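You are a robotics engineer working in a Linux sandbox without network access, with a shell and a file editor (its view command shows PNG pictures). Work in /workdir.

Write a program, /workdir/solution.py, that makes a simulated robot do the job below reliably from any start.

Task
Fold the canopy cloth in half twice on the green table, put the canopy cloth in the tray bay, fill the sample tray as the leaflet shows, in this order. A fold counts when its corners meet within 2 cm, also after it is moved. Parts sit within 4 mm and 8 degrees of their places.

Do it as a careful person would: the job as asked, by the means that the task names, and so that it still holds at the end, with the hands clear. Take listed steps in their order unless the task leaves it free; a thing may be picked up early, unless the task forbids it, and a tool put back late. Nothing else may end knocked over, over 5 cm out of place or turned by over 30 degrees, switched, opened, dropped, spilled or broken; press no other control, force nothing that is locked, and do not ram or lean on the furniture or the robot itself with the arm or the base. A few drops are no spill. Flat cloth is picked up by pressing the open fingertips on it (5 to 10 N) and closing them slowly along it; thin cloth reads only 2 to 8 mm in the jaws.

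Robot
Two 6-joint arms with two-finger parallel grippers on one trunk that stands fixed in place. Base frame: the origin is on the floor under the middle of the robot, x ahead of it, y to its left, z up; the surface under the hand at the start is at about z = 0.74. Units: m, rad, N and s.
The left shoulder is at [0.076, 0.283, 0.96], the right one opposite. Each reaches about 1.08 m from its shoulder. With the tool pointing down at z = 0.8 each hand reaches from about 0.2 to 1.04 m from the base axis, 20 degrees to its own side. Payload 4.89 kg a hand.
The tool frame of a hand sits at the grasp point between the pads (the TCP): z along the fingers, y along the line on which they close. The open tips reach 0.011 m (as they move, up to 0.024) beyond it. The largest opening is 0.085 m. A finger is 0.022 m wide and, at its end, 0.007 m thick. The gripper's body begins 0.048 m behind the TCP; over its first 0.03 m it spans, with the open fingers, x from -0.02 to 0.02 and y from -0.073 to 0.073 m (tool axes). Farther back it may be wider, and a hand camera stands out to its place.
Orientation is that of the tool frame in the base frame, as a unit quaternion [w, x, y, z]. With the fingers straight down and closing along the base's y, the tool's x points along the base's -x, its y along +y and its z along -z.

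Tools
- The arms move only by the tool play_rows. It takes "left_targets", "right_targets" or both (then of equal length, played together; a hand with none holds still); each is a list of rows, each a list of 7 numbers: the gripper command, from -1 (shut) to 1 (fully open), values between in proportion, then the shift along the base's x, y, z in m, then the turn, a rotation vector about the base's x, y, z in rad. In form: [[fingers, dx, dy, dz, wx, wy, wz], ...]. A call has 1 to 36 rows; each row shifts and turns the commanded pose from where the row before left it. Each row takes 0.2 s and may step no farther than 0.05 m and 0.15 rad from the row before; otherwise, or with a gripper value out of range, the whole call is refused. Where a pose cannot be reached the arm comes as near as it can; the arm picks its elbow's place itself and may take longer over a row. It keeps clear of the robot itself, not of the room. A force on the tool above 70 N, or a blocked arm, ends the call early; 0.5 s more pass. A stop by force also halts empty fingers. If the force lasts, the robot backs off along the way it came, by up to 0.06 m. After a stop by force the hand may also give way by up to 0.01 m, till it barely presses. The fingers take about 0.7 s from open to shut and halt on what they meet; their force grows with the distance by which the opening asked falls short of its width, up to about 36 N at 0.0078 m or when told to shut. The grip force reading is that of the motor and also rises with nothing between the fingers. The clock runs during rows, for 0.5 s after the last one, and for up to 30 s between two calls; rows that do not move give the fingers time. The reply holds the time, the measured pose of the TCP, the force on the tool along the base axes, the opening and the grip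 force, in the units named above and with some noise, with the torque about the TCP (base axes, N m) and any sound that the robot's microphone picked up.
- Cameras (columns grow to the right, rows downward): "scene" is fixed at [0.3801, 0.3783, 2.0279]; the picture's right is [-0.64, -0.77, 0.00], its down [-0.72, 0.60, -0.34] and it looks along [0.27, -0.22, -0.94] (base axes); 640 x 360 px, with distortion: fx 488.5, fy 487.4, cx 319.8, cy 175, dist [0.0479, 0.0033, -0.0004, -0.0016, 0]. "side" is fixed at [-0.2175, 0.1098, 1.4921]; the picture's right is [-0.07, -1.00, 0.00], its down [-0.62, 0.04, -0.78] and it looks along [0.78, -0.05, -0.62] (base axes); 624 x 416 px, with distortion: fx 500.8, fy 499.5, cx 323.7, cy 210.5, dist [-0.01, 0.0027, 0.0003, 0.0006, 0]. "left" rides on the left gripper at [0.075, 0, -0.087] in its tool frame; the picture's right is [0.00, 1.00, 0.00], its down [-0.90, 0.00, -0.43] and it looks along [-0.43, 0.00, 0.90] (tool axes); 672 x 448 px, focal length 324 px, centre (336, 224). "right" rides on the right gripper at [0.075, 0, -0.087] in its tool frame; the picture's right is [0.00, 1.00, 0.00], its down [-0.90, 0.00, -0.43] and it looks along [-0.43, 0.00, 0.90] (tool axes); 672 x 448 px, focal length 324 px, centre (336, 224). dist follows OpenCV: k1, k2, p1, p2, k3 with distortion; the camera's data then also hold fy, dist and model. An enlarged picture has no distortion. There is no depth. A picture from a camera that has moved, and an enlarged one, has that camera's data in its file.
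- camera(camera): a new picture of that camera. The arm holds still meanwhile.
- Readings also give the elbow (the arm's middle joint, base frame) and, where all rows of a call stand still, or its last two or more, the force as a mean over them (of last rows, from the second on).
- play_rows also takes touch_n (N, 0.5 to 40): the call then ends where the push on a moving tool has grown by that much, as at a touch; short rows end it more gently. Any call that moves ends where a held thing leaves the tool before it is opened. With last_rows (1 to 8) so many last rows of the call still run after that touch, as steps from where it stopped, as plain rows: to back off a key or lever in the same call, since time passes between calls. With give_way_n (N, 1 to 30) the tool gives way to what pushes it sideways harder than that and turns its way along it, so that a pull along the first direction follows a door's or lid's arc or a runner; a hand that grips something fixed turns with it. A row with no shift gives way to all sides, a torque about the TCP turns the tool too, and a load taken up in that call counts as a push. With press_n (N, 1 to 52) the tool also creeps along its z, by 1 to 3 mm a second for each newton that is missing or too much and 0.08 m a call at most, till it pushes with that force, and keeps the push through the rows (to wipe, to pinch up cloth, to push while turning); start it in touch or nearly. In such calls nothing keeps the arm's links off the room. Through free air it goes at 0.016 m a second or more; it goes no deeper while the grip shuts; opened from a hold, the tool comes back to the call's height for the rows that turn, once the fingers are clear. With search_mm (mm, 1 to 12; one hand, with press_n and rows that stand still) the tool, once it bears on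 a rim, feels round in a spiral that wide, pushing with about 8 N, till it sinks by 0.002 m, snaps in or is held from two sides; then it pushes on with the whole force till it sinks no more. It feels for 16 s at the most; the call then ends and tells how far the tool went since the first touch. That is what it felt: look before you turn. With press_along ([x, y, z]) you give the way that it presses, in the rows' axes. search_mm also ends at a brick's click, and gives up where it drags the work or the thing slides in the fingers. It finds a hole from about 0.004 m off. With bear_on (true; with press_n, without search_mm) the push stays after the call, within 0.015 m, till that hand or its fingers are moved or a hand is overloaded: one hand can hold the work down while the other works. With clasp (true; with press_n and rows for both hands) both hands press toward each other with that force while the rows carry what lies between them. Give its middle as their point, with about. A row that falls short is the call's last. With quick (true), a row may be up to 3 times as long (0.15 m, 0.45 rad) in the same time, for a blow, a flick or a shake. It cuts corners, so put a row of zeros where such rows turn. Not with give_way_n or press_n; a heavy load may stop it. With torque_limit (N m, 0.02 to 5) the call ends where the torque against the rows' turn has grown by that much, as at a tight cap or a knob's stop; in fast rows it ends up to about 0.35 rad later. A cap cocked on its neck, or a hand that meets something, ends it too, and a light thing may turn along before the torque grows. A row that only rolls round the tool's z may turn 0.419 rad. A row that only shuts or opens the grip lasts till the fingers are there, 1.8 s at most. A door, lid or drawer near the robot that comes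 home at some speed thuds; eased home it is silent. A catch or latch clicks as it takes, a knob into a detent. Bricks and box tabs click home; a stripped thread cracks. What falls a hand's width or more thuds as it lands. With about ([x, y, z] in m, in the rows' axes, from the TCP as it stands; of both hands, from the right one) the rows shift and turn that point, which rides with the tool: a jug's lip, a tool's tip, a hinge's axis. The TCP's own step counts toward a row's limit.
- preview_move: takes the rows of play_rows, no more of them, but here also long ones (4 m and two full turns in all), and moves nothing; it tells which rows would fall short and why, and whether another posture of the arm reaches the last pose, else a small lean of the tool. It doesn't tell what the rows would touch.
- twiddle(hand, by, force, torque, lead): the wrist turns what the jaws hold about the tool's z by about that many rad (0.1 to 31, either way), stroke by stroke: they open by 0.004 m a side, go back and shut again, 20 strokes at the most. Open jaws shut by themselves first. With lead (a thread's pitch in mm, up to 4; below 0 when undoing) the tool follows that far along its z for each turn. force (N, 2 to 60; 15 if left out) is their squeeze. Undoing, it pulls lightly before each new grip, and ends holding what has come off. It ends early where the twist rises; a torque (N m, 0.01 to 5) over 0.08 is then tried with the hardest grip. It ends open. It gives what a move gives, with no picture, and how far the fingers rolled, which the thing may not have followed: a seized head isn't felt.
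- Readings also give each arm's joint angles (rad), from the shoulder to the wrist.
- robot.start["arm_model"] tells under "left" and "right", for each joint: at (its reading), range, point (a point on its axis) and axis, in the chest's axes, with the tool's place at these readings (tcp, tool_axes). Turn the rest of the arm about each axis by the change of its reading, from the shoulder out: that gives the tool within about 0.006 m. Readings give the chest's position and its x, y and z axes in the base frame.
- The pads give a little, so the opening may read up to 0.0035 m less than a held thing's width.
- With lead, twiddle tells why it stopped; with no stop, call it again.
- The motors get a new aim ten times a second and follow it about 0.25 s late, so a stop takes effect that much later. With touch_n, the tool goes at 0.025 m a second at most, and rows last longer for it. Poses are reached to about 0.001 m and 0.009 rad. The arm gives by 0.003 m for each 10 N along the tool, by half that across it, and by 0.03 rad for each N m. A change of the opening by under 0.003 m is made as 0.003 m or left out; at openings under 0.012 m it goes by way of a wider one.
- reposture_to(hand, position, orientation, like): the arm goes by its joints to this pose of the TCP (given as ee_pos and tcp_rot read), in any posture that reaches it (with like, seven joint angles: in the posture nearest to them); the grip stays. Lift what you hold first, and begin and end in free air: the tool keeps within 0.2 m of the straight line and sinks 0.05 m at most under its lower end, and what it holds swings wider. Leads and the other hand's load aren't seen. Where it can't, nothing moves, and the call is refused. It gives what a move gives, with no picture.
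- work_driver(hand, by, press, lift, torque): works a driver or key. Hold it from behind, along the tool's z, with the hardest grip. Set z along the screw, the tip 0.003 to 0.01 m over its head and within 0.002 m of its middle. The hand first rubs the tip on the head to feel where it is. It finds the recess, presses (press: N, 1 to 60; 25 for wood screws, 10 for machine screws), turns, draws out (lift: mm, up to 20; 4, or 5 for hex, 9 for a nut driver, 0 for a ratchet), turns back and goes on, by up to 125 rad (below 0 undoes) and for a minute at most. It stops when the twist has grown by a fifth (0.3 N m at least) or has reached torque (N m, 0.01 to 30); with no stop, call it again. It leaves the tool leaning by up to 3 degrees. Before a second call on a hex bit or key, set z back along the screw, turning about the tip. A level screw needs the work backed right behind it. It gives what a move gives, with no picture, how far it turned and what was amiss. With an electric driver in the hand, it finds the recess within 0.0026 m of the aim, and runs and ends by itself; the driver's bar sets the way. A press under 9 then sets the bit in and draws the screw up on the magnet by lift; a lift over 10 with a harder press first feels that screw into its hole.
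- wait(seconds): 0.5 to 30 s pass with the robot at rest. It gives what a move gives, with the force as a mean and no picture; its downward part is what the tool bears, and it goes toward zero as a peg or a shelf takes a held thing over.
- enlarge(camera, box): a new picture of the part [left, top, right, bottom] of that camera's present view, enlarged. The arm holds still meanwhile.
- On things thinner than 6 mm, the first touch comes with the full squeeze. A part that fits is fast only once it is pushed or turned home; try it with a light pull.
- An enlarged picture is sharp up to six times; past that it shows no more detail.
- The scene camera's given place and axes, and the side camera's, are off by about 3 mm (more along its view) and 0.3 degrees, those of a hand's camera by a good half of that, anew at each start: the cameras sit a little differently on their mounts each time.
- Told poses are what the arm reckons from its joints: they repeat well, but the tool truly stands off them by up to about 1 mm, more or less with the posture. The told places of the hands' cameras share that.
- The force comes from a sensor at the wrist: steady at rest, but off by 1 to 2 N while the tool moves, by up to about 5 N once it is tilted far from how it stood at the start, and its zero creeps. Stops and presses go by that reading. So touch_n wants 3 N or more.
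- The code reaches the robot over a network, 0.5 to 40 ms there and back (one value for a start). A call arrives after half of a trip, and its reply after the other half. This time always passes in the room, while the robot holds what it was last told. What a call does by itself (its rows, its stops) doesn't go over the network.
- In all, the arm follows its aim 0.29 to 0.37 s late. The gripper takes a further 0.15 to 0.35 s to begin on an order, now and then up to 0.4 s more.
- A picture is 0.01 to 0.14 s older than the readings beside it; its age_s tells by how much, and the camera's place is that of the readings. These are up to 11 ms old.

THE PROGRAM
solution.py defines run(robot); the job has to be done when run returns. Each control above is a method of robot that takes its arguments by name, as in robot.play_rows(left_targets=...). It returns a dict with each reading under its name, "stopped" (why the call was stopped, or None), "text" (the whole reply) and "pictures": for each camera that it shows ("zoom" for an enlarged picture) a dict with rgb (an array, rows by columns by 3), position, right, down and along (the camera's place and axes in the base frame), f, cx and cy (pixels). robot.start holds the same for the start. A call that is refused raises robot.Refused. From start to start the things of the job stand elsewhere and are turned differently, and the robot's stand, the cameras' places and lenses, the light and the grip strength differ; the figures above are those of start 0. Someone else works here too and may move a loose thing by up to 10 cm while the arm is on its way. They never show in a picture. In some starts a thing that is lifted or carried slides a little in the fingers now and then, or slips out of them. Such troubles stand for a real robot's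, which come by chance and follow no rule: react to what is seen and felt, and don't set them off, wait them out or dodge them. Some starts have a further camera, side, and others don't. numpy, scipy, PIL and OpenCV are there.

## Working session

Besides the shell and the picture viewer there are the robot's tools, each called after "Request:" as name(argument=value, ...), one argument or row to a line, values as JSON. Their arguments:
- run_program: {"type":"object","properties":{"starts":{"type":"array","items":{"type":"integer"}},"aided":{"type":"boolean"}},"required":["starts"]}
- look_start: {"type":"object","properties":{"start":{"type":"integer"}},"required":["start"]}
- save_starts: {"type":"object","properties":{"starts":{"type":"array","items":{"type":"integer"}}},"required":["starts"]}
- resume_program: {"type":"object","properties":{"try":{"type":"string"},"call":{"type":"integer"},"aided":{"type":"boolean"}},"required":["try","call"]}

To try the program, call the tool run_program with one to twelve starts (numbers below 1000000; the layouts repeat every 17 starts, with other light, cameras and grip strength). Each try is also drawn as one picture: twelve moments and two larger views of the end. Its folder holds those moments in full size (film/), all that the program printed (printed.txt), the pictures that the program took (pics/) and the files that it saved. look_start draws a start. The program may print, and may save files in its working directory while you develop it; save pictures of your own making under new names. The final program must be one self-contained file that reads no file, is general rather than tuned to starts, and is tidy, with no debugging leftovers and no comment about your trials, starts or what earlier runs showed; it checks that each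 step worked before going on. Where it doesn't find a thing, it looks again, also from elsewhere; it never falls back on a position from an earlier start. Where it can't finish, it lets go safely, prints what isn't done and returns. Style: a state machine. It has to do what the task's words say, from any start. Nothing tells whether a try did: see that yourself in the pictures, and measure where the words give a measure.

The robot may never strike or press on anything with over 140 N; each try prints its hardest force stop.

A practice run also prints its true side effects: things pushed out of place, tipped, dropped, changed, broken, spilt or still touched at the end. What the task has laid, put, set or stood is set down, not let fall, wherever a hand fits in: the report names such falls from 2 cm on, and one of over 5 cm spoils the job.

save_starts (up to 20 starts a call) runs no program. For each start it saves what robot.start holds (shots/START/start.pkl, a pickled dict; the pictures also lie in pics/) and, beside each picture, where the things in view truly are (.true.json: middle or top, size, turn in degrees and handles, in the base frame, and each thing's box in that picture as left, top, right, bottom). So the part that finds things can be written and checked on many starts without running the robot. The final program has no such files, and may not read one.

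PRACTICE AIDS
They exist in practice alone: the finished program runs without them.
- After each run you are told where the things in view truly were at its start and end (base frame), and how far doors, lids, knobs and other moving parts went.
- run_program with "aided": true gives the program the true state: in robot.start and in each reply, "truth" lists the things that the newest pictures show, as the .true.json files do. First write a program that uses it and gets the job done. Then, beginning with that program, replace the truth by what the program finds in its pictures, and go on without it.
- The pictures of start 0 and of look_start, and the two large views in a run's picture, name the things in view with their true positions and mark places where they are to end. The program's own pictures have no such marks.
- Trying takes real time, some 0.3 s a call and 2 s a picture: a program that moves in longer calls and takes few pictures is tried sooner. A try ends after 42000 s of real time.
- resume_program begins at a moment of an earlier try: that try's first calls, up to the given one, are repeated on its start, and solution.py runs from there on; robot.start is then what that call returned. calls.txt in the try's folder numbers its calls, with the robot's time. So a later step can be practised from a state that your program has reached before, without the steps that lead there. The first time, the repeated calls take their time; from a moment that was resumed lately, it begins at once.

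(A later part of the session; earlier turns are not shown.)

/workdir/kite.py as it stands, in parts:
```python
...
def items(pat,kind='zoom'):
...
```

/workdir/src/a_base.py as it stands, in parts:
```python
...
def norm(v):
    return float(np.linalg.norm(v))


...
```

Request:
run_program(
  starts=[978,979,980,981,982,983,984,985,986,987,988,989],
)

```text
start 978: the program ran to its end; ended at 3234 s after 1537 calls; force stops 0; side effects: none; picture: runs/064_start978/film.png
truly, at the start (base frame, m): canopy cloth middle [0.917, 0.247, 0.755], its own corners [[0.877, 0.364, 0.755], [0.899, 0.278, 0.741], [0.953, 0.126, 0.741], [1.012, 0.238, 0.741]], 29% lying open; green table top [0.919, 0.156, 0.74], turned -135.0 degrees; tray bay top [0.742, 0.015, 0.745], turned -135.0 degrees; red sample handle middle [0.675, -0.166, 0.779], turned -134.0 degrees; black sample handle middle [0.786, -0.304, 0.779], turned -126.0 degrees; blue sample handle middle [0.548, -0.143, 0.779], turned 45.0 degrees; yellow sample handle middle [0.682, -0.312, 0.779], turned 18.0 degrees; black sample runner middle [0.515, -0.036, 0.762], turned -27.0 degrees; white sample runner middle [0.473, -0.081, 0.762], turned -171.0 degrees; brown sample knob middle [0.417, -0.028, 0.759], turned 170.0 degrees; pink sample knob middle [0.48, 0.009, 0.759], turned -156.0 degrees; brown sample ferrule middle [0.4, 0.069, 0.767], turned -177.0 degrees; gold sample ferrule middle [0.569, -0.007, 0.767], turned -11.0 degrees; silver sample finial middle [0.603, -0.234, 0.755], turned -169.0 degrees; teal sample finial middle [0.566, -0.085, 0.755], turned -45.0 degrees; sample tray middle [0.677, 0.08, 0.752], turned -135.0 degrees
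truly, at the end (base frame, m): canopy cloth middle [0.75, 0.019, 0.751], its own corners [[0.742, 0.105, 0.753], [0.746, 0.11, 0.756], [0.743, 0.114, 0.755], [0.746, 0.112, 0.749]], 25% lying open; green table top [0.919, 0.156, 0.74], turned -135.0 degrees; tray bay top [0.742, 0.015, 0.745], turned -135.0 degrees; red sample handle middle [0.715, 0.149, 0.784], turned 135.0 degrees; black sample handle middle [0.678, 0.114, 0.784], turned 136.0 degrees; blue sample handle middle [0.644, 0.079, 0.784], turned 134.0 degrees; yellow sample handle middle [0.609, 0.044, 0.784], turned 132.0 degrees; black sample runner middle [0.672, 0.191, 0.767], turned -45.0 degrees; white sample runner middle [0.567, 0.086, 0.767], turned -179.0 degrees; brown sample knob middle [0.638, 0.155, 0.764], turned -177.0 degrees; pink sample knob middle [0.601, 0.12, 0.764], turned -136.0 degrees; brown sample ferrule middle [0.63, 0.234, 0.772], turned 41.0 degrees; gold sample ferrule middle [0.524, 0.128, 0.772], turned -30.0 degrees; silver sample finial middle [0.594, 0.198, 0.76], turned -112.0 degrees; teal sample finial middle [0.559, 0.163, 0.76], turned -26.0 degrees; sample tray middle [0.677, 0.08, 0.752], turned -135.0 degrees
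All steps are done.

start 979: the program ran to its end; ended at 2147 s after 1118 calls; force stops 0; side effects: none; picture: runs/064_start979/film.png
truly, at the start (base frame, m): canopy cloth middle [0.903, 0.192, 0.753], its own corners [[0.789, 0.27, 0.752], [0.871, 0.213, 0.741], [0.988, 0.176, 0.741], [1.013, 0.239, 0.741]], 32% lying open; green table top [0.94, 0.11, 0.74], turned -90.0 degrees; tray bay top [0.914, -0.115, 0.745], turned -90.0 degrees; red sample handle middle [0.819, -0.395, 0.779], turned 138.0 degrees; black sample handle middle [0.967, -0.445, 0.779], turned -94.0 degrees; blue sample handle middle [0.989, -0.307, 0.779], turned -140.0 degrees; yellow sample handle middle [1.104, -0.302, 0.779], turned 36.0 degrees; black sample runner middle [0.731, -0.279, 0.762], turned 95.0 degrees; white sample runner middle [0.615, -0.287, 0.762], turned 84.0 degrees; brown sample knob middle [0.692, -0.429, 0.759], turned -9.0 degrees; pink sample knob middle [0.906, -0.38, 0.759], turned 137.0 degrees; brown sample ferrule middle [0.907, -0.274, 0.767], turned 55.0 degrees; gold sample ferrule middle [0.759, -0.42, 0.767], turned -65.0 degrees; silver sample finial middle [0.702, -0.372, 0.755], turned -88.0 degrees; teal sample finial middle [0.638, -0.379, 0.755], turned -31.0 degrees; sample tray middle [0.822, -0.115, 0.752], turned -90.0 degrees
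truly, at the end (base frame, m): canopy cloth middle [0.909, -0.122, 0.749], its own corners [[0.84, -0.185, 0.746], [0.845, -0.186, 0.75], [0.834, -0.185, 0.748], [0.842, -0.192, 0.749]], 26% lying open; green table top [0.94, 0.11, 0.74], turned -90.0 degrees; tray bay top [0.914, -0.115, 0.745], turned -90.0 degrees; red sample handle middle [0.799, -0.041, 0.784], turned -180.0 degrees; black sample handle middle [0.799, -0.089, 0.784], turned -179.0 degrees; blue sample handle middle [0.798, -0.139, 0.784], turned 179.0 degrees; yellow sample handle middle [0.798, -0.189, 0.784], turned -179.0 degrees; black sample runner middle [0.741, -0.04, 0.767], turned 136.0 degrees; white sample runner middle [0.74, -0.19, 0.767], turned 134.0 degrees; brown sample knob middle [0.741, -0.091, 0.764], turned -176.0 degrees; pink sample knob middle [0.74, -0.14, 0.764], turned 158.0 degrees; brown sample ferrule middle [0.68, -0.04, 0.772], turned 20.0 degrees; gold sample ferrule middle [0.68, -0.19, 0.772], turned -81.0 degrees; silver sample finial middle [0.68, -0.091, 0.76], turned -66.0 degrees; teal sample finial middle [0.681, -0.141, 0.76], turned -11.0 degrees
All steps are done.

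start 980: the program ran to its end; ended at 2681 s after 1377 calls; force stops 0; side effects: none; picture: runs/064_start980/film.png
truly, at the start (base frame, m): canopy cloth middle [0.814, 0.281, 0.756], its own corners [[0.703, 0.323, 0.755], [0.779, 0.283, 0.741], [0.927, 0.242, 0.741], [0.862, 0.366, 0.741]], 29% lying open; green table top [0.94, 0.16, 0.74], turned -90.0 degrees; tray bay top [0.914, -0.065, 0.745], turned -90.0 degrees; red sample handle middle [0.827, -0.284, 0.779], turned -22.0 degrees; black sample handle middle [0.846, -0.395, 0.779], turned -105.0 degrees; blue sample handle middle [1.041, -0.317, 0.779], turned 147.0 degrees; yellow sample handle middle [0.737, -0.295, 0.779], turned 110.0 degrees; black sample runner middle [0.651, -0.222, 0.762], turned -122.0 degrees; white sample runner middle [0.69, -0.395, 0.762], turned -133.0 degrees; brown sample knob middle [0.743, -0.212, 0.759], turned 147.0 degrees; pink sample knob middle [0.763, -0.362, 0.759], turned 59.0 degrees; brown sample ferrule middle [1.084, -0.158, 0.767], turned 42.0 degrees; gold sample ferrule middle [0.89, -0.323, 0.767], turned 150.0 degrees; silver sample finial middle [0.972, -0.262, 0.755], turned 139.0 degrees; teal sample finial middle [0.947, -0.322, 0.755], turned -58.0 degrees; sample tray middle [0.822, -0.065, 0.752], turned -90.0 degrees
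truly, at the end (base frame, m): canopy cloth middle [0.913, -0.072, 0.75], its own corners [[0.866, -0.138, 0.748], [0.847, -0.136, 0.762], [0.841, -0.134, 0.76], [0.848, -0.137, 0.756]], 26% lying open; green table top [0.94, 0.16, 0.74], turned -90.0 degrees; tray bay top [0.914, -0.065, 0.745], turned -90.0 degrees; red sample handle middle [0.799, 0.009, 0.784], turned -179.0 degrees; black sample handle middle [0.798, -0.041, 0.784], turned -179.0 degrees; blue sample handle middle [0.798, -0.091, 0.784], turned 180.0 degrees; yellow sample handle middle [0.799, -0.141, 0.784], turned -179.0 degrees; black sample runner middle [0.741, 0.01, 0.767], turned -86.0 degrees; white sample runner middle [0.741, -0.141, 0.767], turned -86.0 degrees; brown sample knob middle [0.741, -0.041, 0.764], turned 163.0 degrees; pink sample knob middle [0.741, -0.091, 0.764], turned 80.0 degrees; brown sample ferrule middle [0.681, 0.01, 0.772], turned 108.0 degrees; gold sample ferrule middle [0.68, -0.14, 0.772], turned 123.0 degrees; silver sample finial middle [0.681, -0.041, 0.76], turned 146.0 degrees; teal sample finial middle [0.681, -0.091, 0.76], turned -35.0 degrees
All steps are done.

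start 981: the program ran to its end; ended at 1470 s after 780 calls; force stops 0; side effects: none; picture: runs/064_start981/film.png
truly, at the start (base frame, m): canopy cloth middle [0.837, 0.172, 0.753], its own corners [[0.78, 0.297, 0.753], [0.806, 0.197, 0.741], [0.887, 0.073, 0.741], [0.869, 0.187, 0.765]], 31% lying open; green table top [0.94, 0.06, 0.74], turned -90.0 degrees; tray bay top [0.914, -0.165, 0.745], turned -90.0 degrees; red sample handle middle [0.79, -0.483, 0.779], turned -53.0 degrees; black sample handle middle [0.905, -0.315, 0.779], turned -157.0 degrees; blue sample handle middle [1.102, -0.349, 0.779], turned -49.0 degrees; yellow sample handle middle [0.97, -0.39, 0.779], turned 118.0 degrees; black sample runner middle [0.792, -0.375, 0.762], turned -39.0 degrees; white sample runner middle [0.615, -0.352, 0.762], turned 117.0 degrees; brown sample knob middle [0.929, -0.466, 0.759], turned -140.0 degrees; pink sample knob middle [0.881, -0.391, 0.759], turned 56.0 degrees; brown sample ferrule middle [0.694, -0.347, 0.767], turned 80.0 degrees; gold sample ferrule middle [0.675, -0.397, 0.767], turned -44.0 degrees; silver sample finial middle [0.851, -0.504, 0.755], turned 174.0 degrees; teal sample finial middle [0.695, -0.439, 0.755], turned 96.0 degrees; sample tray middle [0.822, -0.165, 0.752], turned -90.0 degrees
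truly, at the end (base frame, m): canopy cloth middle [0.914, -0.167, 0.75], its own corners [[0.853, -0.237, 0.748], [0.853, -0.238, 0.754], [0.841, -0.232, 0.758], [0.853, -0.235, 0.755]], 26% lying open; green table top [0.94, 0.06, 0.74], turned -90.0 degrees; tray bay top [0.915, -0.165, 0.745], turned -90.0 degrees; red sample handle middle [0.8, -0.09, 0.784], turned 180.0 degrees; black sample handle middle [0.799, -0.139, 0.784], turned -179.0 degrees; blue sample handle middle [0.8, -0.189, 0.784], turned 180.0 degrees; yellow sample handle middle [0.799, -0.241, 0.784], turned -180.0 degrees; black sample runner middle [0.74, -0.09, 0.767], turned -46.0 degrees; white sample runner middle [0.741, -0.24, 0.767], turned 123.0 degrees; brown sample knob middle [0.741, -0.141, 0.764], turned -112.0 degrees; pink sample knob middle [0.742, -0.19, 0.764], turned 72.0 degrees; brown sample ferrule middle [0.681, -0.09, 0.772], turned 56.0 degrees; gold sample ferrule middle [0.682, -0.24, 0.772], turned -56.0 degrees; silver sample finial middle [0.681, -0.141, 0.76], turned -156.0 degrees; teal sample finial middle [0.68, -0.19, 0.76], turned 127.0 degrees
All steps are done.

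start 982: the program ran to its end; ended at 1500 s after 806 calls; force stops 0; side effects: none; picture: runs/064_start982/film.png
truly, at the start (base frame, m): canopy cloth middle [0.786, 0.164, 0.755], its own corners [[0.693, 0.246, 0.75], [0.749, 0.184, 0.741], [0.86, 0.074, 0.741], [0.874, 0.23, 0.741]], 30% lying open; green table top [0.94, 0.11, 0.74], turned -90.0 degrees; tray bay top [0.914, -0.115, 0.745], turned -90.0 degrees; red sample handle middle [1.101, -0.28, 0.779], turned 7.0 degrees; black sample handle middle [0.761, -0.376, 0.779], turned -84.0 degrees; blue sample handle middle [0.839, -0.284, 0.779], turned -156.0 degrees; yellow sample handle middle [0.946, -0.316, 0.779], turned 156.0 degrees; black sample runner middle [0.92, -0.416, 0.762], turned 129.0 degrees; white sample runner middle [0.64, -0.269, 0.762], turned 38.0 degrees; brown sample knob middle [0.647, -0.419, 0.759], turned 22.0 degrees; pink sample knob middle [1.031, -0.316, 0.759], turned 139.0 degrees; brown sample ferrule middle [0.866, -0.45, 0.767], turned -27.0 degrees; gold sample ferrule middle [0.767, -0.454, 0.767], turned 173.0 degrees; silver sample finial middle [0.703, -0.287, 0.755], turned 145.0 degrees; teal sample finial middle [0.848, -0.367, 0.755], turned 15.0 degrees
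truly, at the end (base frame, m): canopy cloth middle [0.912, -0.12, 0.749], its own corners [[0.852, -0.191, 0.746], [0.844, -0.187, 0.748], [0.84, -0.185, 0.748], [0.843, -0.187, 0.749]], 25% lying open; green table top [0.94, 0.11, 0.74], turned -90.0 degrees; tray bay top [0.914, -0.115, 0.745], turned -90.0 degrees; red sample handle middle [0.8, -0.04, 0.784], turned -180.0 degrees; black sample handle middle [0.8, -0.09, 0.784], turned 180.0 degrees; blue sample handle middle [0.8, -0.14, 0.784], turned 180.0 degrees; yellow sample handle middle [0.8, -0.19, 0.784], turned 180.0 degrees; black sample runner middle [0.74, -0.04, 0.767], turned 133.0 degrees; white sample runner middle [0.74, -0.191, 0.767], turned 89.0 degrees; brown sample knob middle [0.741, -0.09, 0.764], turned 51.0 degrees; pink sample knob middle [0.739, -0.141, 0.764], turned 117.0 degrees; brown sample ferrule middle [0.681, -0.04, 0.772], turned -50.0 degrees; gold sample ferrule middle [0.681, -0.19, 0.772], turned 161.0 degrees; silver sample finial middle [0.68, -0.09, 0.76], turned 157.0 degrees; teal sample finial middle [0.68, -0.14, 0.76], turned 32.0 degrees
All steps are done.

start 983: the program ran to its end; ended at 901 s after 525 calls; force stops 0; side effects: none; picture: runs/064_start983/film.png
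truly, at the start (base frame, m): canopy cloth middle [0.855, 0.323, 0.757], its own corners [[0.837, 0.448, 0.749], [0.862, 0.363, 0.741], [0.87, 0.272, 0.74], [0.867, 0.35, 0.76]], 27% lying open; green table top [0.919, 0.156, 0.74], turned -135.0 degrees; tray bay top [0.742, 0.015, 0.745], turned -135.0 degrees; red sample handle middle [0.693, -0.318, 0.779], turned -78.0 degrees; black sample handle middle [0.533, -0.115, 0.779], turned 53.0 degrees; blue sample handle middle [0.562, -0.016, 0.779], turned 55.0 degrees; yellow sample handle middle [0.758, -0.183, 0.779], turned -113.0 degrees; black sample runner middle [0.356, -0.057, 0.762], turned -93.0 degrees; white sample runner middle [0.473, 0.028, 0.762], turned -132.0 degrees; brown sample knob middle [0.565, -0.179, 0.759], turned 141.0 degrees; pink sample knob middle [0.453, -0.035, 0.759], turned 64.0 degrees; brown sample ferrule middle [0.75, -0.262, 0.767], turned 175.0 degrees; gold sample ferrule middle [0.354, 0.02, 0.767], turned -73.0 degrees; silver sample finial middle [0.663, -0.162, 0.755], turned -125.0 degrees; teal sample finial middle [0.427, 0.073, 0.755], turned -88.0 degrees; sample tray middle [0.677, 0.08, 0.752], turned -135.0 degrees
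truly, at the end (base frame, m): canopy cloth middle [0.738, 0.011, 0.749], its own corners [[0.641, 0.023, 0.747], [0.643, 0.016, 0.746], [0.645, 0.016, 0.75], [0.644, 0.016, 0.747]], 26% lying open; green table top [0.919, 0.156, 0.74], turned -135.0 degrees; tray bay top [0.742, 0.015, 0.745], turned -135.0 degrees; red sample handle middle [0.714, 0.15, 0.784], turned 134.0 degrees; black sample handle middle [0.678, 0.114, 0.784], turned 135.0 degrees; blue sample handle middle [0.644, 0.079, 0.784], turned 134.0 degrees; yellow sample handle middle [0.606, 0.044, 0.784], turned 135.0 degrees; black sample runner middle [0.671, 0.191, 0.767], turned -138.0 degrees; white sample runner middle [0.566, 0.085, 0.767], turned -134.0 degrees; brown sample knob middle [0.638, 0.156, 0.764], turned 175.0 degrees; pink sample knob middle [0.602, 0.12, 0.764], turned 87.0 degrees; brown sample ferrule middle [0.629, 0.233, 0.772], turned 76.0 degrees; gold sample ferrule middle [0.524, 0.127, 0.772], turned 178.0 degrees; silver sample finial middle [0.594, 0.198, 0.76], turned -82.0 degrees; teal sample finial middle [0.558, 0.163, 0.76], turned -89.0 degrees; sample tray middle [0.677, 0.08, 0.752], turned -135.0 degrees
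All steps are done.

start 984: the program ran to its end; ended at 4090 s after 2034 calls; force stops 2, the hardest at 86 N; side effects: none; picture: runs/064_start984/film.png
truly, at the start (base frame, m): canopy cloth middle [0.837, 0.354, 0.76], its own corners [[0.84, 0.465, 0.755], [0.86, 0.366, 0.741], [0.891, 0.291, 0.744], [0.873, 0.397, 0.771]], 17% lying open; green table top [0.919, 0.156, 0.74], turned -135.0 degrees; tray bay top [0.742, 0.015, 0.745], turned -135.0 degrees; red sample handle middle [0.562, -0.26, 0.779], turned -8.0 degrees; black sample handle middle [0.729, -0.251, 0.779], turned 138.0 degrees; blue sample handle middle [0.509, -0.033, 0.779], turned 98.0 degrees; yellow sample handle middle [0.821, -0.337, 0.779], turned -158.0 degrees; black sample runner middle [0.402, -0.025, 0.762], turned -162.0 degrees; white sample runner middle [0.469, 0.029, 0.762], turned 113.0 degrees; brown sample knob middle [0.42, 0.082, 0.759], turned 86.0 degrees; pink sample knob middle [0.696, -0.186, 0.759], turned 170.0 degrees; brown sample ferrule middle [0.562, -0.128, 0.767], turned 15.0 degrees; gold sample ferrule middle [0.428, -0.067, 0.767], turned -150.0 degrees; silver sample finial middle [0.371, -0.068, 0.755], turned 48.0 degrees; teal sample finial middle [0.636, -0.136, 0.755], turned 127.0 degrees; sample tray middle [0.677, 0.08, 0.752], turned -135.0 degrees
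truly, at the end (base frame, m): canopy cloth middle [0.741, 0.011, 0.751], its own corners [[0.662, 0.003, 0.745], [0.659, -0.001, 0.768], [0.644, 0.015, 0.763], [0.646, 0.012, 0.761]], 24% lying open; green table top [0.919, 0.156, 0.74], turned -135.0 degrees; tray bay top [0.742, 0.015, 0.745], turned -135.0 degrees; red sample handle middle [0.713, 0.15, 0.784], turned 134.0 degrees; black sample handle middle [0.678, 0.115, 0.784], turned 136.0 degrees; blue sample handle middle [0.643, 0.08, 0.784], turned 136.0 degrees; yellow sample handle middle [0.608, 0.043, 0.784], turned 135.0 degrees; black sample runner middle [0.671, 0.191, 0.767], turned 177.0 degrees; white sample runner middle [0.567, 0.085, 0.767], turned 89.0 degrees; brown sample knob middle [0.637, 0.155, 0.764], turned 89.0 degrees; pink sample knob middle [0.603, 0.121, 0.764], turned -146.0 degrees; brown sample ferrule middle [0.63, 0.233, 0.772], turned -100.0 degrees; gold sample ferrule middle [0.524, 0.127, 0.772], turned 119.0 degrees; silver sample finial middle [0.596, 0.199, 0.76], turned 78.0 degrees; teal sample finial middle [0.56, 0.164, 0.76], turned 153.0 degrees; sample tray middle [0.677, 0.08, 0.752], turned -135.0 degrees
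All steps are done.

start 985: the program ran to its end; ended at 1829 s after 950 calls; force stops 0; side effects: none; picture: runs/064_start985/film.png
truly, at the start (base frame, m): canopy cloth middle [0.856, 0.357, 0.768], its own corners [[0.902, 0.456, 0.741], [0.872, 0.356, 0.741], [0.859, 0.284, 0.758], [0.848, 0.375, 0.768]], 18% lying open; green table top [0.919, 0.156, 0.74], turned -135.0 degrees; tray bay top [0.742, 0.015, 0.745], turned -135.0 degrees; red sample handle middle [0.714, -0.298, 0.779], turned -30.0 degrees; black sample handle middle [0.761, -0.237, 0.779], turned -44.0 degrees; blue sample handle middle [0.596, -0.11, 0.779], turned 130.0 degrees; yellow sample handle middle [0.494, -0.04, 0.779], turned 11.0 degrees; black sample runner middle [0.446, -0.111, 0.762], turned 22.0 degrees; white sample runner middle [0.437, 0.074, 0.762], turned 102.0 degrees; brown sample knob middle [0.382, -0.059, 0.759], turned -112.0 degrees; pink sample knob middle [0.678, -0.223, 0.759], turned -121.0 degrees; brown sample ferrule middle [0.529, 0.011, 0.767], turned 102.0 degrees; gold sample ferrule middle [0.491, -0.136, 0.767], turned -121.0 degrees; silver sample finial middle [0.661, -0.154, 0.755], turned 119.0 degrees; teal sample finial middle [0.548, -0.22, 0.755], turned -91.0 degrees; sample tray middle [0.677, 0.08, 0.752], turned -135.0 degrees
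truly, at the end (base frame, m): canopy cloth middle [0.748, 0.015, 0.749], its own corners [[0.749, 0.107, 0.746], [0.748, 0.108, 0.758], [0.748, 0.106, 0.746], [0.743, 0.111, 0.747]], 26% lying open; green table top [0.919, 0.156, 0.74], turned -135.0 degrees; tray bay top [0.742, 0.015, 0.745], turned -135.0 degrees; red sample handle middle [0.714, 0.15, 0.784], turned 134.0 degrees; black sample handle middle [0.678, 0.115, 0.784], turned 134.0 degrees; blue sample handle middle [0.644, 0.079, 0.784], turned 134.0 degrees; yellow sample handle middle [0.607, 0.045, 0.784], turned 135.0 degrees; black sample runner middle [0.671, 0.191, 0.767], turned 46.0 degrees; white sample runner middle [0.567, 0.084, 0.767], turned 89.0 degrees; brown sample knob middle [0.638, 0.156, 0.764], turned -97.0 degrees; pink sample knob middle [0.602, 0.12, 0.764], turned -79.0 degrees; brown sample ferrule middle [0.63, 0.234, 0.772], turned -31.0 degrees; gold sample ferrule middle [0.523, 0.128, 0.772], turned 150.0 degrees; silver sample finial middle [0.595, 0.198, 0.76], turned 171.0 degrees; teal sample finial middle [0.558, 0.163, 0.76], turned -63.0 degrees; sample tray middle [0.677, 0.08, 0.752], turned -135.0 degrees
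All steps are done.

start 986: the program ran to its end; ended at 1007 s after 581 calls; force stops 0; side effects: none; picture: runs/064_start986/film.png
truly, at the start (base frame, m): canopy cloth middle [0.931, 0.224, 0.753], its own corners [[0.91, 0.359, 0.752], [0.917, 0.258, 0.741], [0.978, 0.168, 0.741], [1.018, 0.222, 0.75]], 32% lying open; green table top [0.919, 0.156, 0.74], turned -135.0 degrees; tray bay top [0.742, 0.015, 0.745], turned -135.0 degrees; red sample handle middle [0.691, -0.185, 0.779], turned -102.0 degrees; black sample handle middle [0.507, -0.157, 0.779], turned 111.0 degrees; blue sample handle middle [0.427, -0.041, 0.779], turned 53.0 degrees; yellow sample handle middle [0.56, -0.097, 0.779], turned -43.0 degrees; black sample runner middle [0.375, 0.048, 0.762], turned 74.0 degrees; white sample runner middle [0.483, 0.016, 0.762], turned 166.0 degrees; brown sample knob middle [0.313, -0.018, 0.759], turned 105.0 degrees; pink sample knob middle [0.65, -0.121, 0.759], turned -32.0 degrees; brown sample ferrule middle [0.441, 0.044, 0.767], turned 25.0 degrees; gold sample ferrule middle [0.764, -0.296, 0.767], turned -16.0 degrees; silver sample finial middle [0.507, -0.034, 0.755], turned 59.0 degrees; teal sample finial middle [0.649, -0.273, 0.755], turned 65.0 degrees; sample tray middle [0.677, 0.08, 0.752], turned -135.0 degrees
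truly, at the end (base frame, m): canopy cloth middle [0.736, 0.01, 0.749], its own corners [[0.644, 0.024, 0.746], [0.647, 0.012, 0.755], [0.642, 0.018, 0.757], [0.641, 0.017, 0.753]], 25% lying open; green table top [0.919, 0.156, 0.74], turned -135.0 degrees; tray bay top [0.742, 0.015, 0.745], turned -135.0 degrees; red sample handle middle [0.713, 0.149, 0.784], turned 134.0 degrees; black sample handle middle [0.678, 0.115, 0.784], turned 136.0 degrees; blue sample handle middle [0.642, 0.079, 0.784], turned 135.0 degrees; yellow sample handle middle [0.607, 0.044, 0.784], turned 136.0 degrees; black sample runner middle [0.672, 0.191, 0.767], turned 41.0 degrees; white sample runner middle [0.566, 0.085, 0.767], turned 137.0 degrees; brown sample knob middle [0.639, 0.156, 0.764], turned 109.0 degrees; pink sample knob middle [0.601, 0.121, 0.764], turned -3.0 degrees; brown sample ferrule middle [0.63, 0.234, 0.772], turned -113.0 degrees; gold sample ferrule middle [0.524, 0.128, 0.772], turned -80.0 degrees; silver sample finial middle [0.594, 0.198, 0.76], turned 100.0 degrees; teal sample finial middle [0.559, 0.163, 0.76], turned 105.0 degrees; sample tray middle [0.677, 0.08, 0.752], turned -135.0 degrees
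All steps are done.

start 987: the program ran to its end; ended at 2736 s after 1355 calls; force stops 0; side effects: none; picture: runs/064_start987/film.png
truly, at the start (base frame, m): canopy cloth middle [0.894, 0.279, 0.75], its own corners [[0.94, 0.423, 0.741], [0.911, 0.308, 0.741], [0.862, 0.171, 0.741], [0.956, 0.26, 0.741]], 37% lying open; green table top [0.919, 0.156, 0.74], turned -135.0 degrees; tray bay top [0.742, 0.015, 0.745], turned -135.0 degrees; red sample handle middle [0.708, -0.326, 0.779], turned 13.0 degrees; black sample handle middle [0.495, -0.184, 0.779], turned 140.0 degrees; blue sample handle middle [0.667, -0.123, 0.779], turned 35.0 degrees; yellow sample handle middle [0.576, -0.25, 0.779], turned 110.0 degrees; black sample runner middle [0.432, 0.114, 0.762], turned 174.0 degrees; white sample runner middle [0.371, -0.073, 0.762], turned -55.0 degrees; brown sample knob middle [0.557, -0.134, 0.759], turned -137.0 degrees; pink sample knob middle [0.467, 0.048, 0.759], turned -140.0 degrees; brown sample ferrule middle [0.621, -0.095, 0.767], turned -1.0 degrees; gold sample ferrule middle [0.402, 0.034, 0.767], turned 88.0 degrees; silver sample finial middle [0.547, 0.011, 0.755], turned 144.0 degrees; teal sample finial middle [0.522, -0.085, 0.755], turned -75.0 degrees; sample tray middle [0.677, 0.08, 0.752], turned -135.0 degrees
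truly, at the end (base frame, m): canopy cloth middle [0.736, 0.009, 0.749], its own corners [[0.638, 0.014, 0.749], [0.673, 0.014, 0.748], [0.645, 0.012, 0.761], [0.642, 0.016, 0.748]], 26% lying open; green table top [0.919, 0.156, 0.74], turned -135.0 degrees; tray bay top [0.742, 0.015, 0.745], turned -135.0 degrees; red sample handle middle [0.714, 0.149, 0.784], turned 136.0 degrees; black sample handle middle [0.678, 0.113, 0.784], turned 136.0 degrees; blue sample handle middle [0.643, 0.078, 0.784], turned 136.0 degrees; yellow sample handle middle [0.609, 0.043, 0.784], turned 136.0 degrees; black sample runner middle [0.673, 0.19, 0.767], turned -177.0 degrees; white sample runner middle [0.567, 0.084, 0.767], turned -45.0 degrees; brown sample knob middle [0.637, 0.156, 0.764], turned -117.0 degrees; pink sample knob middle [0.602, 0.119, 0.764], turned -130.0 degrees; brown sample ferrule middle [0.63, 0.234, 0.772], turned -117.0 degrees; gold sample ferrule middle [0.524, 0.127, 0.772], turned -20.0 degrees; silver sample finial middle [0.594, 0.199, 0.76], turned 140.0 degrees; teal sample finial middle [0.559, 0.162, 0.76], turned -59.0 degrees; sample tray middle [0.677, 0.08, 0.752], turned -135.0 degrees
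All steps are done.

start 988: the program ran to its end; ended at 804 s after 471 calls; force stops 0; side effects: none; picture: runs/064_start988/film.png
truly, at the start (base frame, m): canopy cloth middle [0.812, 0.187, 0.758], its own corners [[0.752, 0.297, 0.741], [0.803, 0.202, 0.741], [0.852, 0.158, 0.744], [0.78, 0.227, 0.777]], 22% lying open; green table top [0.94, 0.11, 0.74], turned -90.0 degrees; tray bay top [0.914, -0.115, 0.745], turned -90.0 degrees; red sample handle middle [0.966, -0.293, 0.779], turned 33.0 degrees; black sample handle middle [1.069, -0.321, 0.779], turned 177.0 degrees; blue sample handle middle [0.992, -0.394, 0.779], turned 81.0 degrees; yellow sample handle middle [0.712, -0.414, 0.779], turned 16.0 degrees; black sample runner middle [0.806, -0.362, 0.762], turned 131.0 degrees; white sample runner middle [0.638, -0.364, 0.762], turned -137.0 degrees; brown sample knob middle [0.685, -0.295, 0.759], turned -52.0 degrees; pink sample knob middle [0.755, -0.285, 0.759], turned 39.0 degrees; brown sample ferrule middle [0.883, -0.44, 0.767], turned 124.0 degrees; gold sample ferrule middle [0.872, -0.396, 0.767], turned -61.0 degrees; silver sample finial middle [0.906, -0.305, 0.755], turned 160.0 degrees; teal sample finial middle [0.809, -0.268, 0.755], turned 100.0 degrees; sample tray middle [0.822, -0.115, 0.752], turned -90.0 degrees
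truly, at the end (base frame, m): canopy cloth middle [0.908, -0.109, 0.749], its own corners [[0.841, -0.043, 0.748], [0.834, -0.048, 0.751], [0.834, -0.049, 0.746], [0.844, -0.043, 0.752]], 25% lying open; green table top [0.94, 0.11, 0.74], turned -90.0 degrees; tray bay top [0.914, -0.116, 0.745], turned -90.0 degrees; red sample handle middle [0.8, -0.042, 0.784], turned 180.0 degrees; black sample handle middle [0.799, -0.091, 0.784], turned 180.0 degrees; blue sample handle middle [0.8, -0.142, 0.784], turned -180.0 degrees; yellow sample handle middle [0.798, -0.19, 0.784], turned -179.0 degrees; black sample runner middle [0.74, -0.041, 0.767], turned 178.0 degrees; white sample runner middle [0.741, -0.191, 0.767], turned -88.0 degrees; brown sample knob middle [0.741, -0.092, 0.764], turned -34.0 degrees; pink sample knob middle [0.741, -0.142, 0.764], turned 37.0 degrees; brown sample ferrule middle [0.68, -0.04, 0.772], turned 104.0 degrees; gold sample ferrule middle [0.681, -0.19, 0.772], turned -75.0 degrees; silver sample finial middle [0.68, -0.091, 0.76], turned 172.0 degrees; teal sample finial middle [0.681, -0.14, 0.76], turned 111.0 degrees
All steps are done.

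start 989: the program ran to its end; ended at 2681 s after 1327 calls; force stops 0; side effects: none; picture: runs/064_start989/film.png
truly, at the start (base frame, m): canopy cloth middle [0.868, 0.273, 0.752], its own corners [[0.827, 0.409, 0.743], [0.867, 0.327, 0.741], [0.903, 0.246, 0.741], [0.921, 0.265, 0.761]], 36% lying open; green table top [0.919, 0.156, 0.74], turned -135.0 degrees; tray bay top [0.742, 0.015, 0.745], turned -135.0 degrees; red sample handle middle [0.436, -0.109, 0.779], turned -149.0 degrees; black sample handle middle [0.537, -0.058, 0.779], turned 105.0 degrees; blue sample handle middle [0.568, -0.255, 0.779], turned -21.0 degrees; yellow sample handle middle [0.533, -0.187, 0.779], turned 52.0 degrees; black sample runner middle [0.779, -0.248, 0.762], turned -97.0 degrees; white sample runner middle [0.529, 0.018, 0.762], turned -133.0 degrees; brown sample knob middle [0.472, -0.025, 0.759], turned -128.0 degrees; pink sample knob middle [0.382, 0.075, 0.759], turned -99.0 degrees; brown sample ferrule middle [0.618, -0.184, 0.767], turned 167.0 degrees; gold sample ferrule middle [0.712, -0.276, 0.767], turned -55.0 degrees; silver sample finial middle [0.639, -0.102, 0.755], turned 86.0 degrees; teal sample finial middle [0.36, 0.016, 0.755], turned -103.0 degrees; sample tray middle [0.677, 0.08, 0.752], turned -135.0 degrees
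truly, at the end (base frame, m): canopy cloth middle [0.736, 0.011, 0.749], its own corners [[0.642, 0.022, 0.751], [0.641, 0.02, 0.746], [0.641, 0.008, 0.756], [0.64, 0.01, 0.749]], 26% lying open; green table top [0.919, 0.156, 0.74], turned -135.0 degrees; tray bay top [0.742, 0.015, 0.745], turned -135.0 degrees; red sample handle middle [0.713, 0.15, 0.784], turned 134.0 degrees; black sample handle middle [0.678, 0.113, 0.784], turned 135.0 degrees; blue sample handle middle [0.642, 0.078, 0.784], turned 134.0 degrees; yellow sample handle middle [0.607, 0.044, 0.784], turned 134.0 degrees; black sample runner middle [0.672, 0.191, 0.767], turned -37.0 degrees; white sample runner middle [0.566, 0.085, 0.767], turned -133.0 degrees; brown sample knob middle [0.638, 0.155, 0.764], turned -116.0 degrees; pink sample knob middle [0.601, 0.122, 0.764], turned -100.0 degrees; brown sample ferrule middle [0.63, 0.234, 0.772], turned 59.0 degrees; gold sample ferrule middle [0.524, 0.129, 0.772], turned -123.0 degrees; silver sample finial middle [0.595, 0.199, 0.76], turned 126.0 degrees; teal sample finial middle [0.559, 0.163, 0.76], turned -104.0 degrees; sample tray middle [0.677, 0.08, 0.752], turned -135.0 degrees
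All steps are done.
```

```bash
cd /workdir; ls runs | tail -15; ls runs/064_start980 | head; ls runs/064_start980/pics | wc -l
cat > res64.py <<'E'
import numpy as np, itertools
R={978:[[0.742,0.105,0.753],[0.746,0.11,0.756],[0.743,0.114,0.755],[0.746,0.112,0.749]],
979:[[0.84,-0.185,0.746],[0.845,-0.186,0.75],[0.834,-0.185,0.748],[0.842,-0.192,0.749]],
980:[[0.866,-0.138,0.748],[0.847,-0.136,0.762],[0.841,-0.134,0.76],[0.848,-0.137,0.756]],
981:[[0.853,-0.237,0.748],[0.853,-0.238,0.754],[0.841,-0.232,0.758],[0.853,-0.235,0.755]],
982:[[0.852,-0.191,0.746],[0.844,-0.187,0.748],[0.84,-0.185,0.748],[0.843,-0.187,0.749]],
983:[[0.641,0.023,0.747],[0.643,0.016,0.746],[0.645,0.016,0.75],[0.644,0.016,0.747]],
984:[[0.662,0.003,0.745],[0.659,-0.001,0.768],[0.644,0.015,0.763],[0.646,0.012,0.761]],
985:[[0.749,0.107,0.746],[0.748,0.108,0.758],[0.748,0.106,0.746],[0.743,0.111,0.747]],
986:[[0.644,0.024,0.746],[0.647,0.012,0.755],[0.642,0.018,0.757],[0.641,0.017,0.753]],
987:[[0.638,0.014,0.749],[0.673,0.014,0.748],[0.645,0.012,0.761],[0.642,0.016,0.748]],
988:[[0.841,-0.043,0.748],[0.834,-0.048,0.751],[0.834,-0.049,0.746],[0.844,-0.043,0.752]],
989:[[0.642,0.022,0.751],[0.641,0.02,0.746],[0.641,0.008,0.756],[0.64,0.01,0.749]]}
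if __name__=='__main__':
  for k,c in R.items():
    c=np.array(c);print(k,round(1000*max(np.linalg.norm(a-b) for a,b in itertools.combinations(c,2)),1),'xy',round(1000*max(np.linalg.norm((a-b)[:2]) for a,b in itertools.combinations(c,2)),1))
E
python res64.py
```

```text
063_start969
063_start970
063_start976
064_start978
064_start979
064_start980
064_start981
064_start982
064_start983
064_start984
064_start985
064_start986
064_start987
064_start988
064_start989
calls.txt
film
film.png
pics
printed.txt
solution.py
482
978 9.3 xy 9.1
979 11.2 xy 11.0
980 28.0 xy 25.3
981 16.4 xy 13.4
982 13.6 xy 13.4
983 8.6 xy 8.1
984 28.1 xy 21.9
985 12.4 xy 7.2
986 15.3 xy 12.4
987 35.0 xy 35.0
988 13.1 xy 11.7
989 15.6 xy 14.0
```

```bash
cd /workdir; nproc; free -g | head -2; head -c 1500 runs/064_start980/calls.txt; echo; ls runs/064_start980/pics | head -20; cat runs/064_start980/pics/$(ls runs/064_start980/pics | grep zoom | grep json | head -1); for d in runs/064_*; do echo $d $(stat -c %y $d/calls.txt | cut -c12-19) $(tail -1 $d/calls.txt | cut -c1-60); done; cat a65.py
```

```text
2
               total        used        free      shared  buff/cache   available
Mem:               3           0           3           0           0           3
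1 1.2 s play_rows
2 3.3 s play_rows
3 3.3 s camera
4 5.5 s play_rows
5 5.5 s camera
6 5.6 s camera
7 10.3 s play_rows
8 10.3 s camera
9 12.3 s play_rows
10 12.3 s camera
11 15.2 s play_rows
12 15.2 s camera
13 18.0 s play_rows
14 18.0 s camera
15 22.6 s play_rows
16 25.7 s play_rows
17 25.7 s camera
18 27.8 s play_rows
19 27.8 s camera
20 30.6 s play_rows
21 30.6 s camera
22 33.5 s play_rows
23 33.5 s camera
24 37.6 s play_rows
25 37.6 s enlarge
26 41.3 s play_rows
27 43.4 s play_rows
28 48.7 s play_rows
29 50.3 s play_rows
30 53.5 s play_rows
31 53.5 s enlarge
32 57.1 s play_rows
33 59.3 s play_rows
34 60.9 s play_rows
35 62.5 s play_rows
36 65.4 s play_rows
37 65.4 s enlarge
38 69.8 s play_rows
39 71.4 s play_rows
40 72.9 s play_rows
41 75.3 s play_rows
42 76.3 s play_rows
43 78.2 s play_rows
44 82.6 s play_rows
45 86.9 s play_rows
46 88.5 s play_rows
47 91.1 s play_rows
48 92.8 s play_rows
49 95.8 s play_rows
50 95.8 s enlarge
51 99.2 s play_rows
52 101.3 s play_rows
53 105.6 s play_rows
54 107.2 s play_rows
55 110.1 s play_rows
56 110.1 s enlarge
57 114.5 s play_rows
58 116.1 s play_rows
59 117.6 s play_rows
60 119.1 s play_rows
61 121.5 s play_rows
62 124.0 s play_rows
63 125.0 s play_rows
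64 126.9 s play_rows
65 129.3 s play_rows
66 134.0 s play_rows
67 140.0 s play_rows
68 141.6 s play_rows
69 143.0 s play_rows
70 145.7 s play_rows
71 147.5 s play_rows
72 148.8 s play_rows
73 151.4 s play_rows
74 153.4 s play_rows
75 155.1 s play_rows
76 160.0 s play_rows
77 163.3 s pl
000_left.json
000_left.png
000_right.json
000_right.png
000_scene.json
000_scene.png
000_side.json
000_side.png
003_left.json
003_left.png
006_left.json
006_left.png
007_left.json
007_left.png
009_left.json
009_left.png
012_left.json
012_left.png
014_left.json
014_left.png
{"position": [0.6704, 0.2198, 1.3243], "right": [-0.0025, 1.0, -0.0043], "down": [0.8818, 0.0042, 0.4716], "along": [0.4716, -0.0027, -0.8818], "f": 506.2, "cx": 336.0, "cy": 349.7, "age_s": 0.033}runs/064_start978 00:00:00 1537 3234.3 s play_rows
runs/064_start979 00:00:00 1118 2147.3 s play_rows
runs/064_start980 00:00:00 1377 2681.4 s play_rows
runs/064_start981 00:00:00 780 1469.8 s play_rows
runs/064_start982 00:00:00 806 1499.8 s play_rows
runs/064_start983 00:00:00 525 901.5 s play_rows
runs/064_start984 00:00:00 2034 4089.8 s play_rows
runs/064_start985 00:00:00 950 1829.4 s play_rows
runs/064_start986 00:00:00 581 1006.7 s play_rows
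runs/064_start987 00:00:00 1355 2736.0 s play_rows
runs/064_start988 00:00:00 471 804.1 s play_rows
runs/064_start989 00:00:00 1327 2681.4 s play_rows
import pickle,glob,cv2,re,numpy as np
g={};exec(''.join(open('src/'+f).read() for f in 'a_base.py b_scene.py c_sheet.py'.split()),g)
for r in sorted(glob.glob('runs/063_start*/data.pkl')):
    u=pickle.load(open(r,'rb'))[0]
    d=pickle.load(open('%s/view_%03d_left.pkl'%(r[:-9],u['n']-1),'rb'))[0];v=g['View'].__new__(g['View']);v.__dict__.update(d);v.rgb=cv2.imdecode(d['rgb'],1);v.free=cv2.imdecode(d['free'],0)
    f=[f for f in sorted(glob.glob(r[:-8]+'snap_*')) if int(f.split('snap_')[1][:3])<u['n']][-1];sh=g['Sheet'].__new__(g['Sheet']);sh.__dict__.update(pickle.load(open(f,'rb'))[0])
    fr,dp=map(float,re.search(r'FRONT (\S+) (\S+)',open(r[:-8]+'notes.txt').read()+' FRONT -0.338 0.282').groups())
    e0=g['Frame']([sh.corners()[2,0],fr+.008+dp/2,0],0);e=g['strip_end'](v,e0);s=u['side'];p=e.to_base([-(s<0)*sh.sides()[2],0,0]);o=np.argsort(u['C'][:,2])
    print(r[14:17],s,'shift',((e.origin-e0.origin)*1000).round(),round(e.yaw,2),'AB',((u['C'][o[:2]]-p)*[s*1000,1000,1000]).round().tolist())
```

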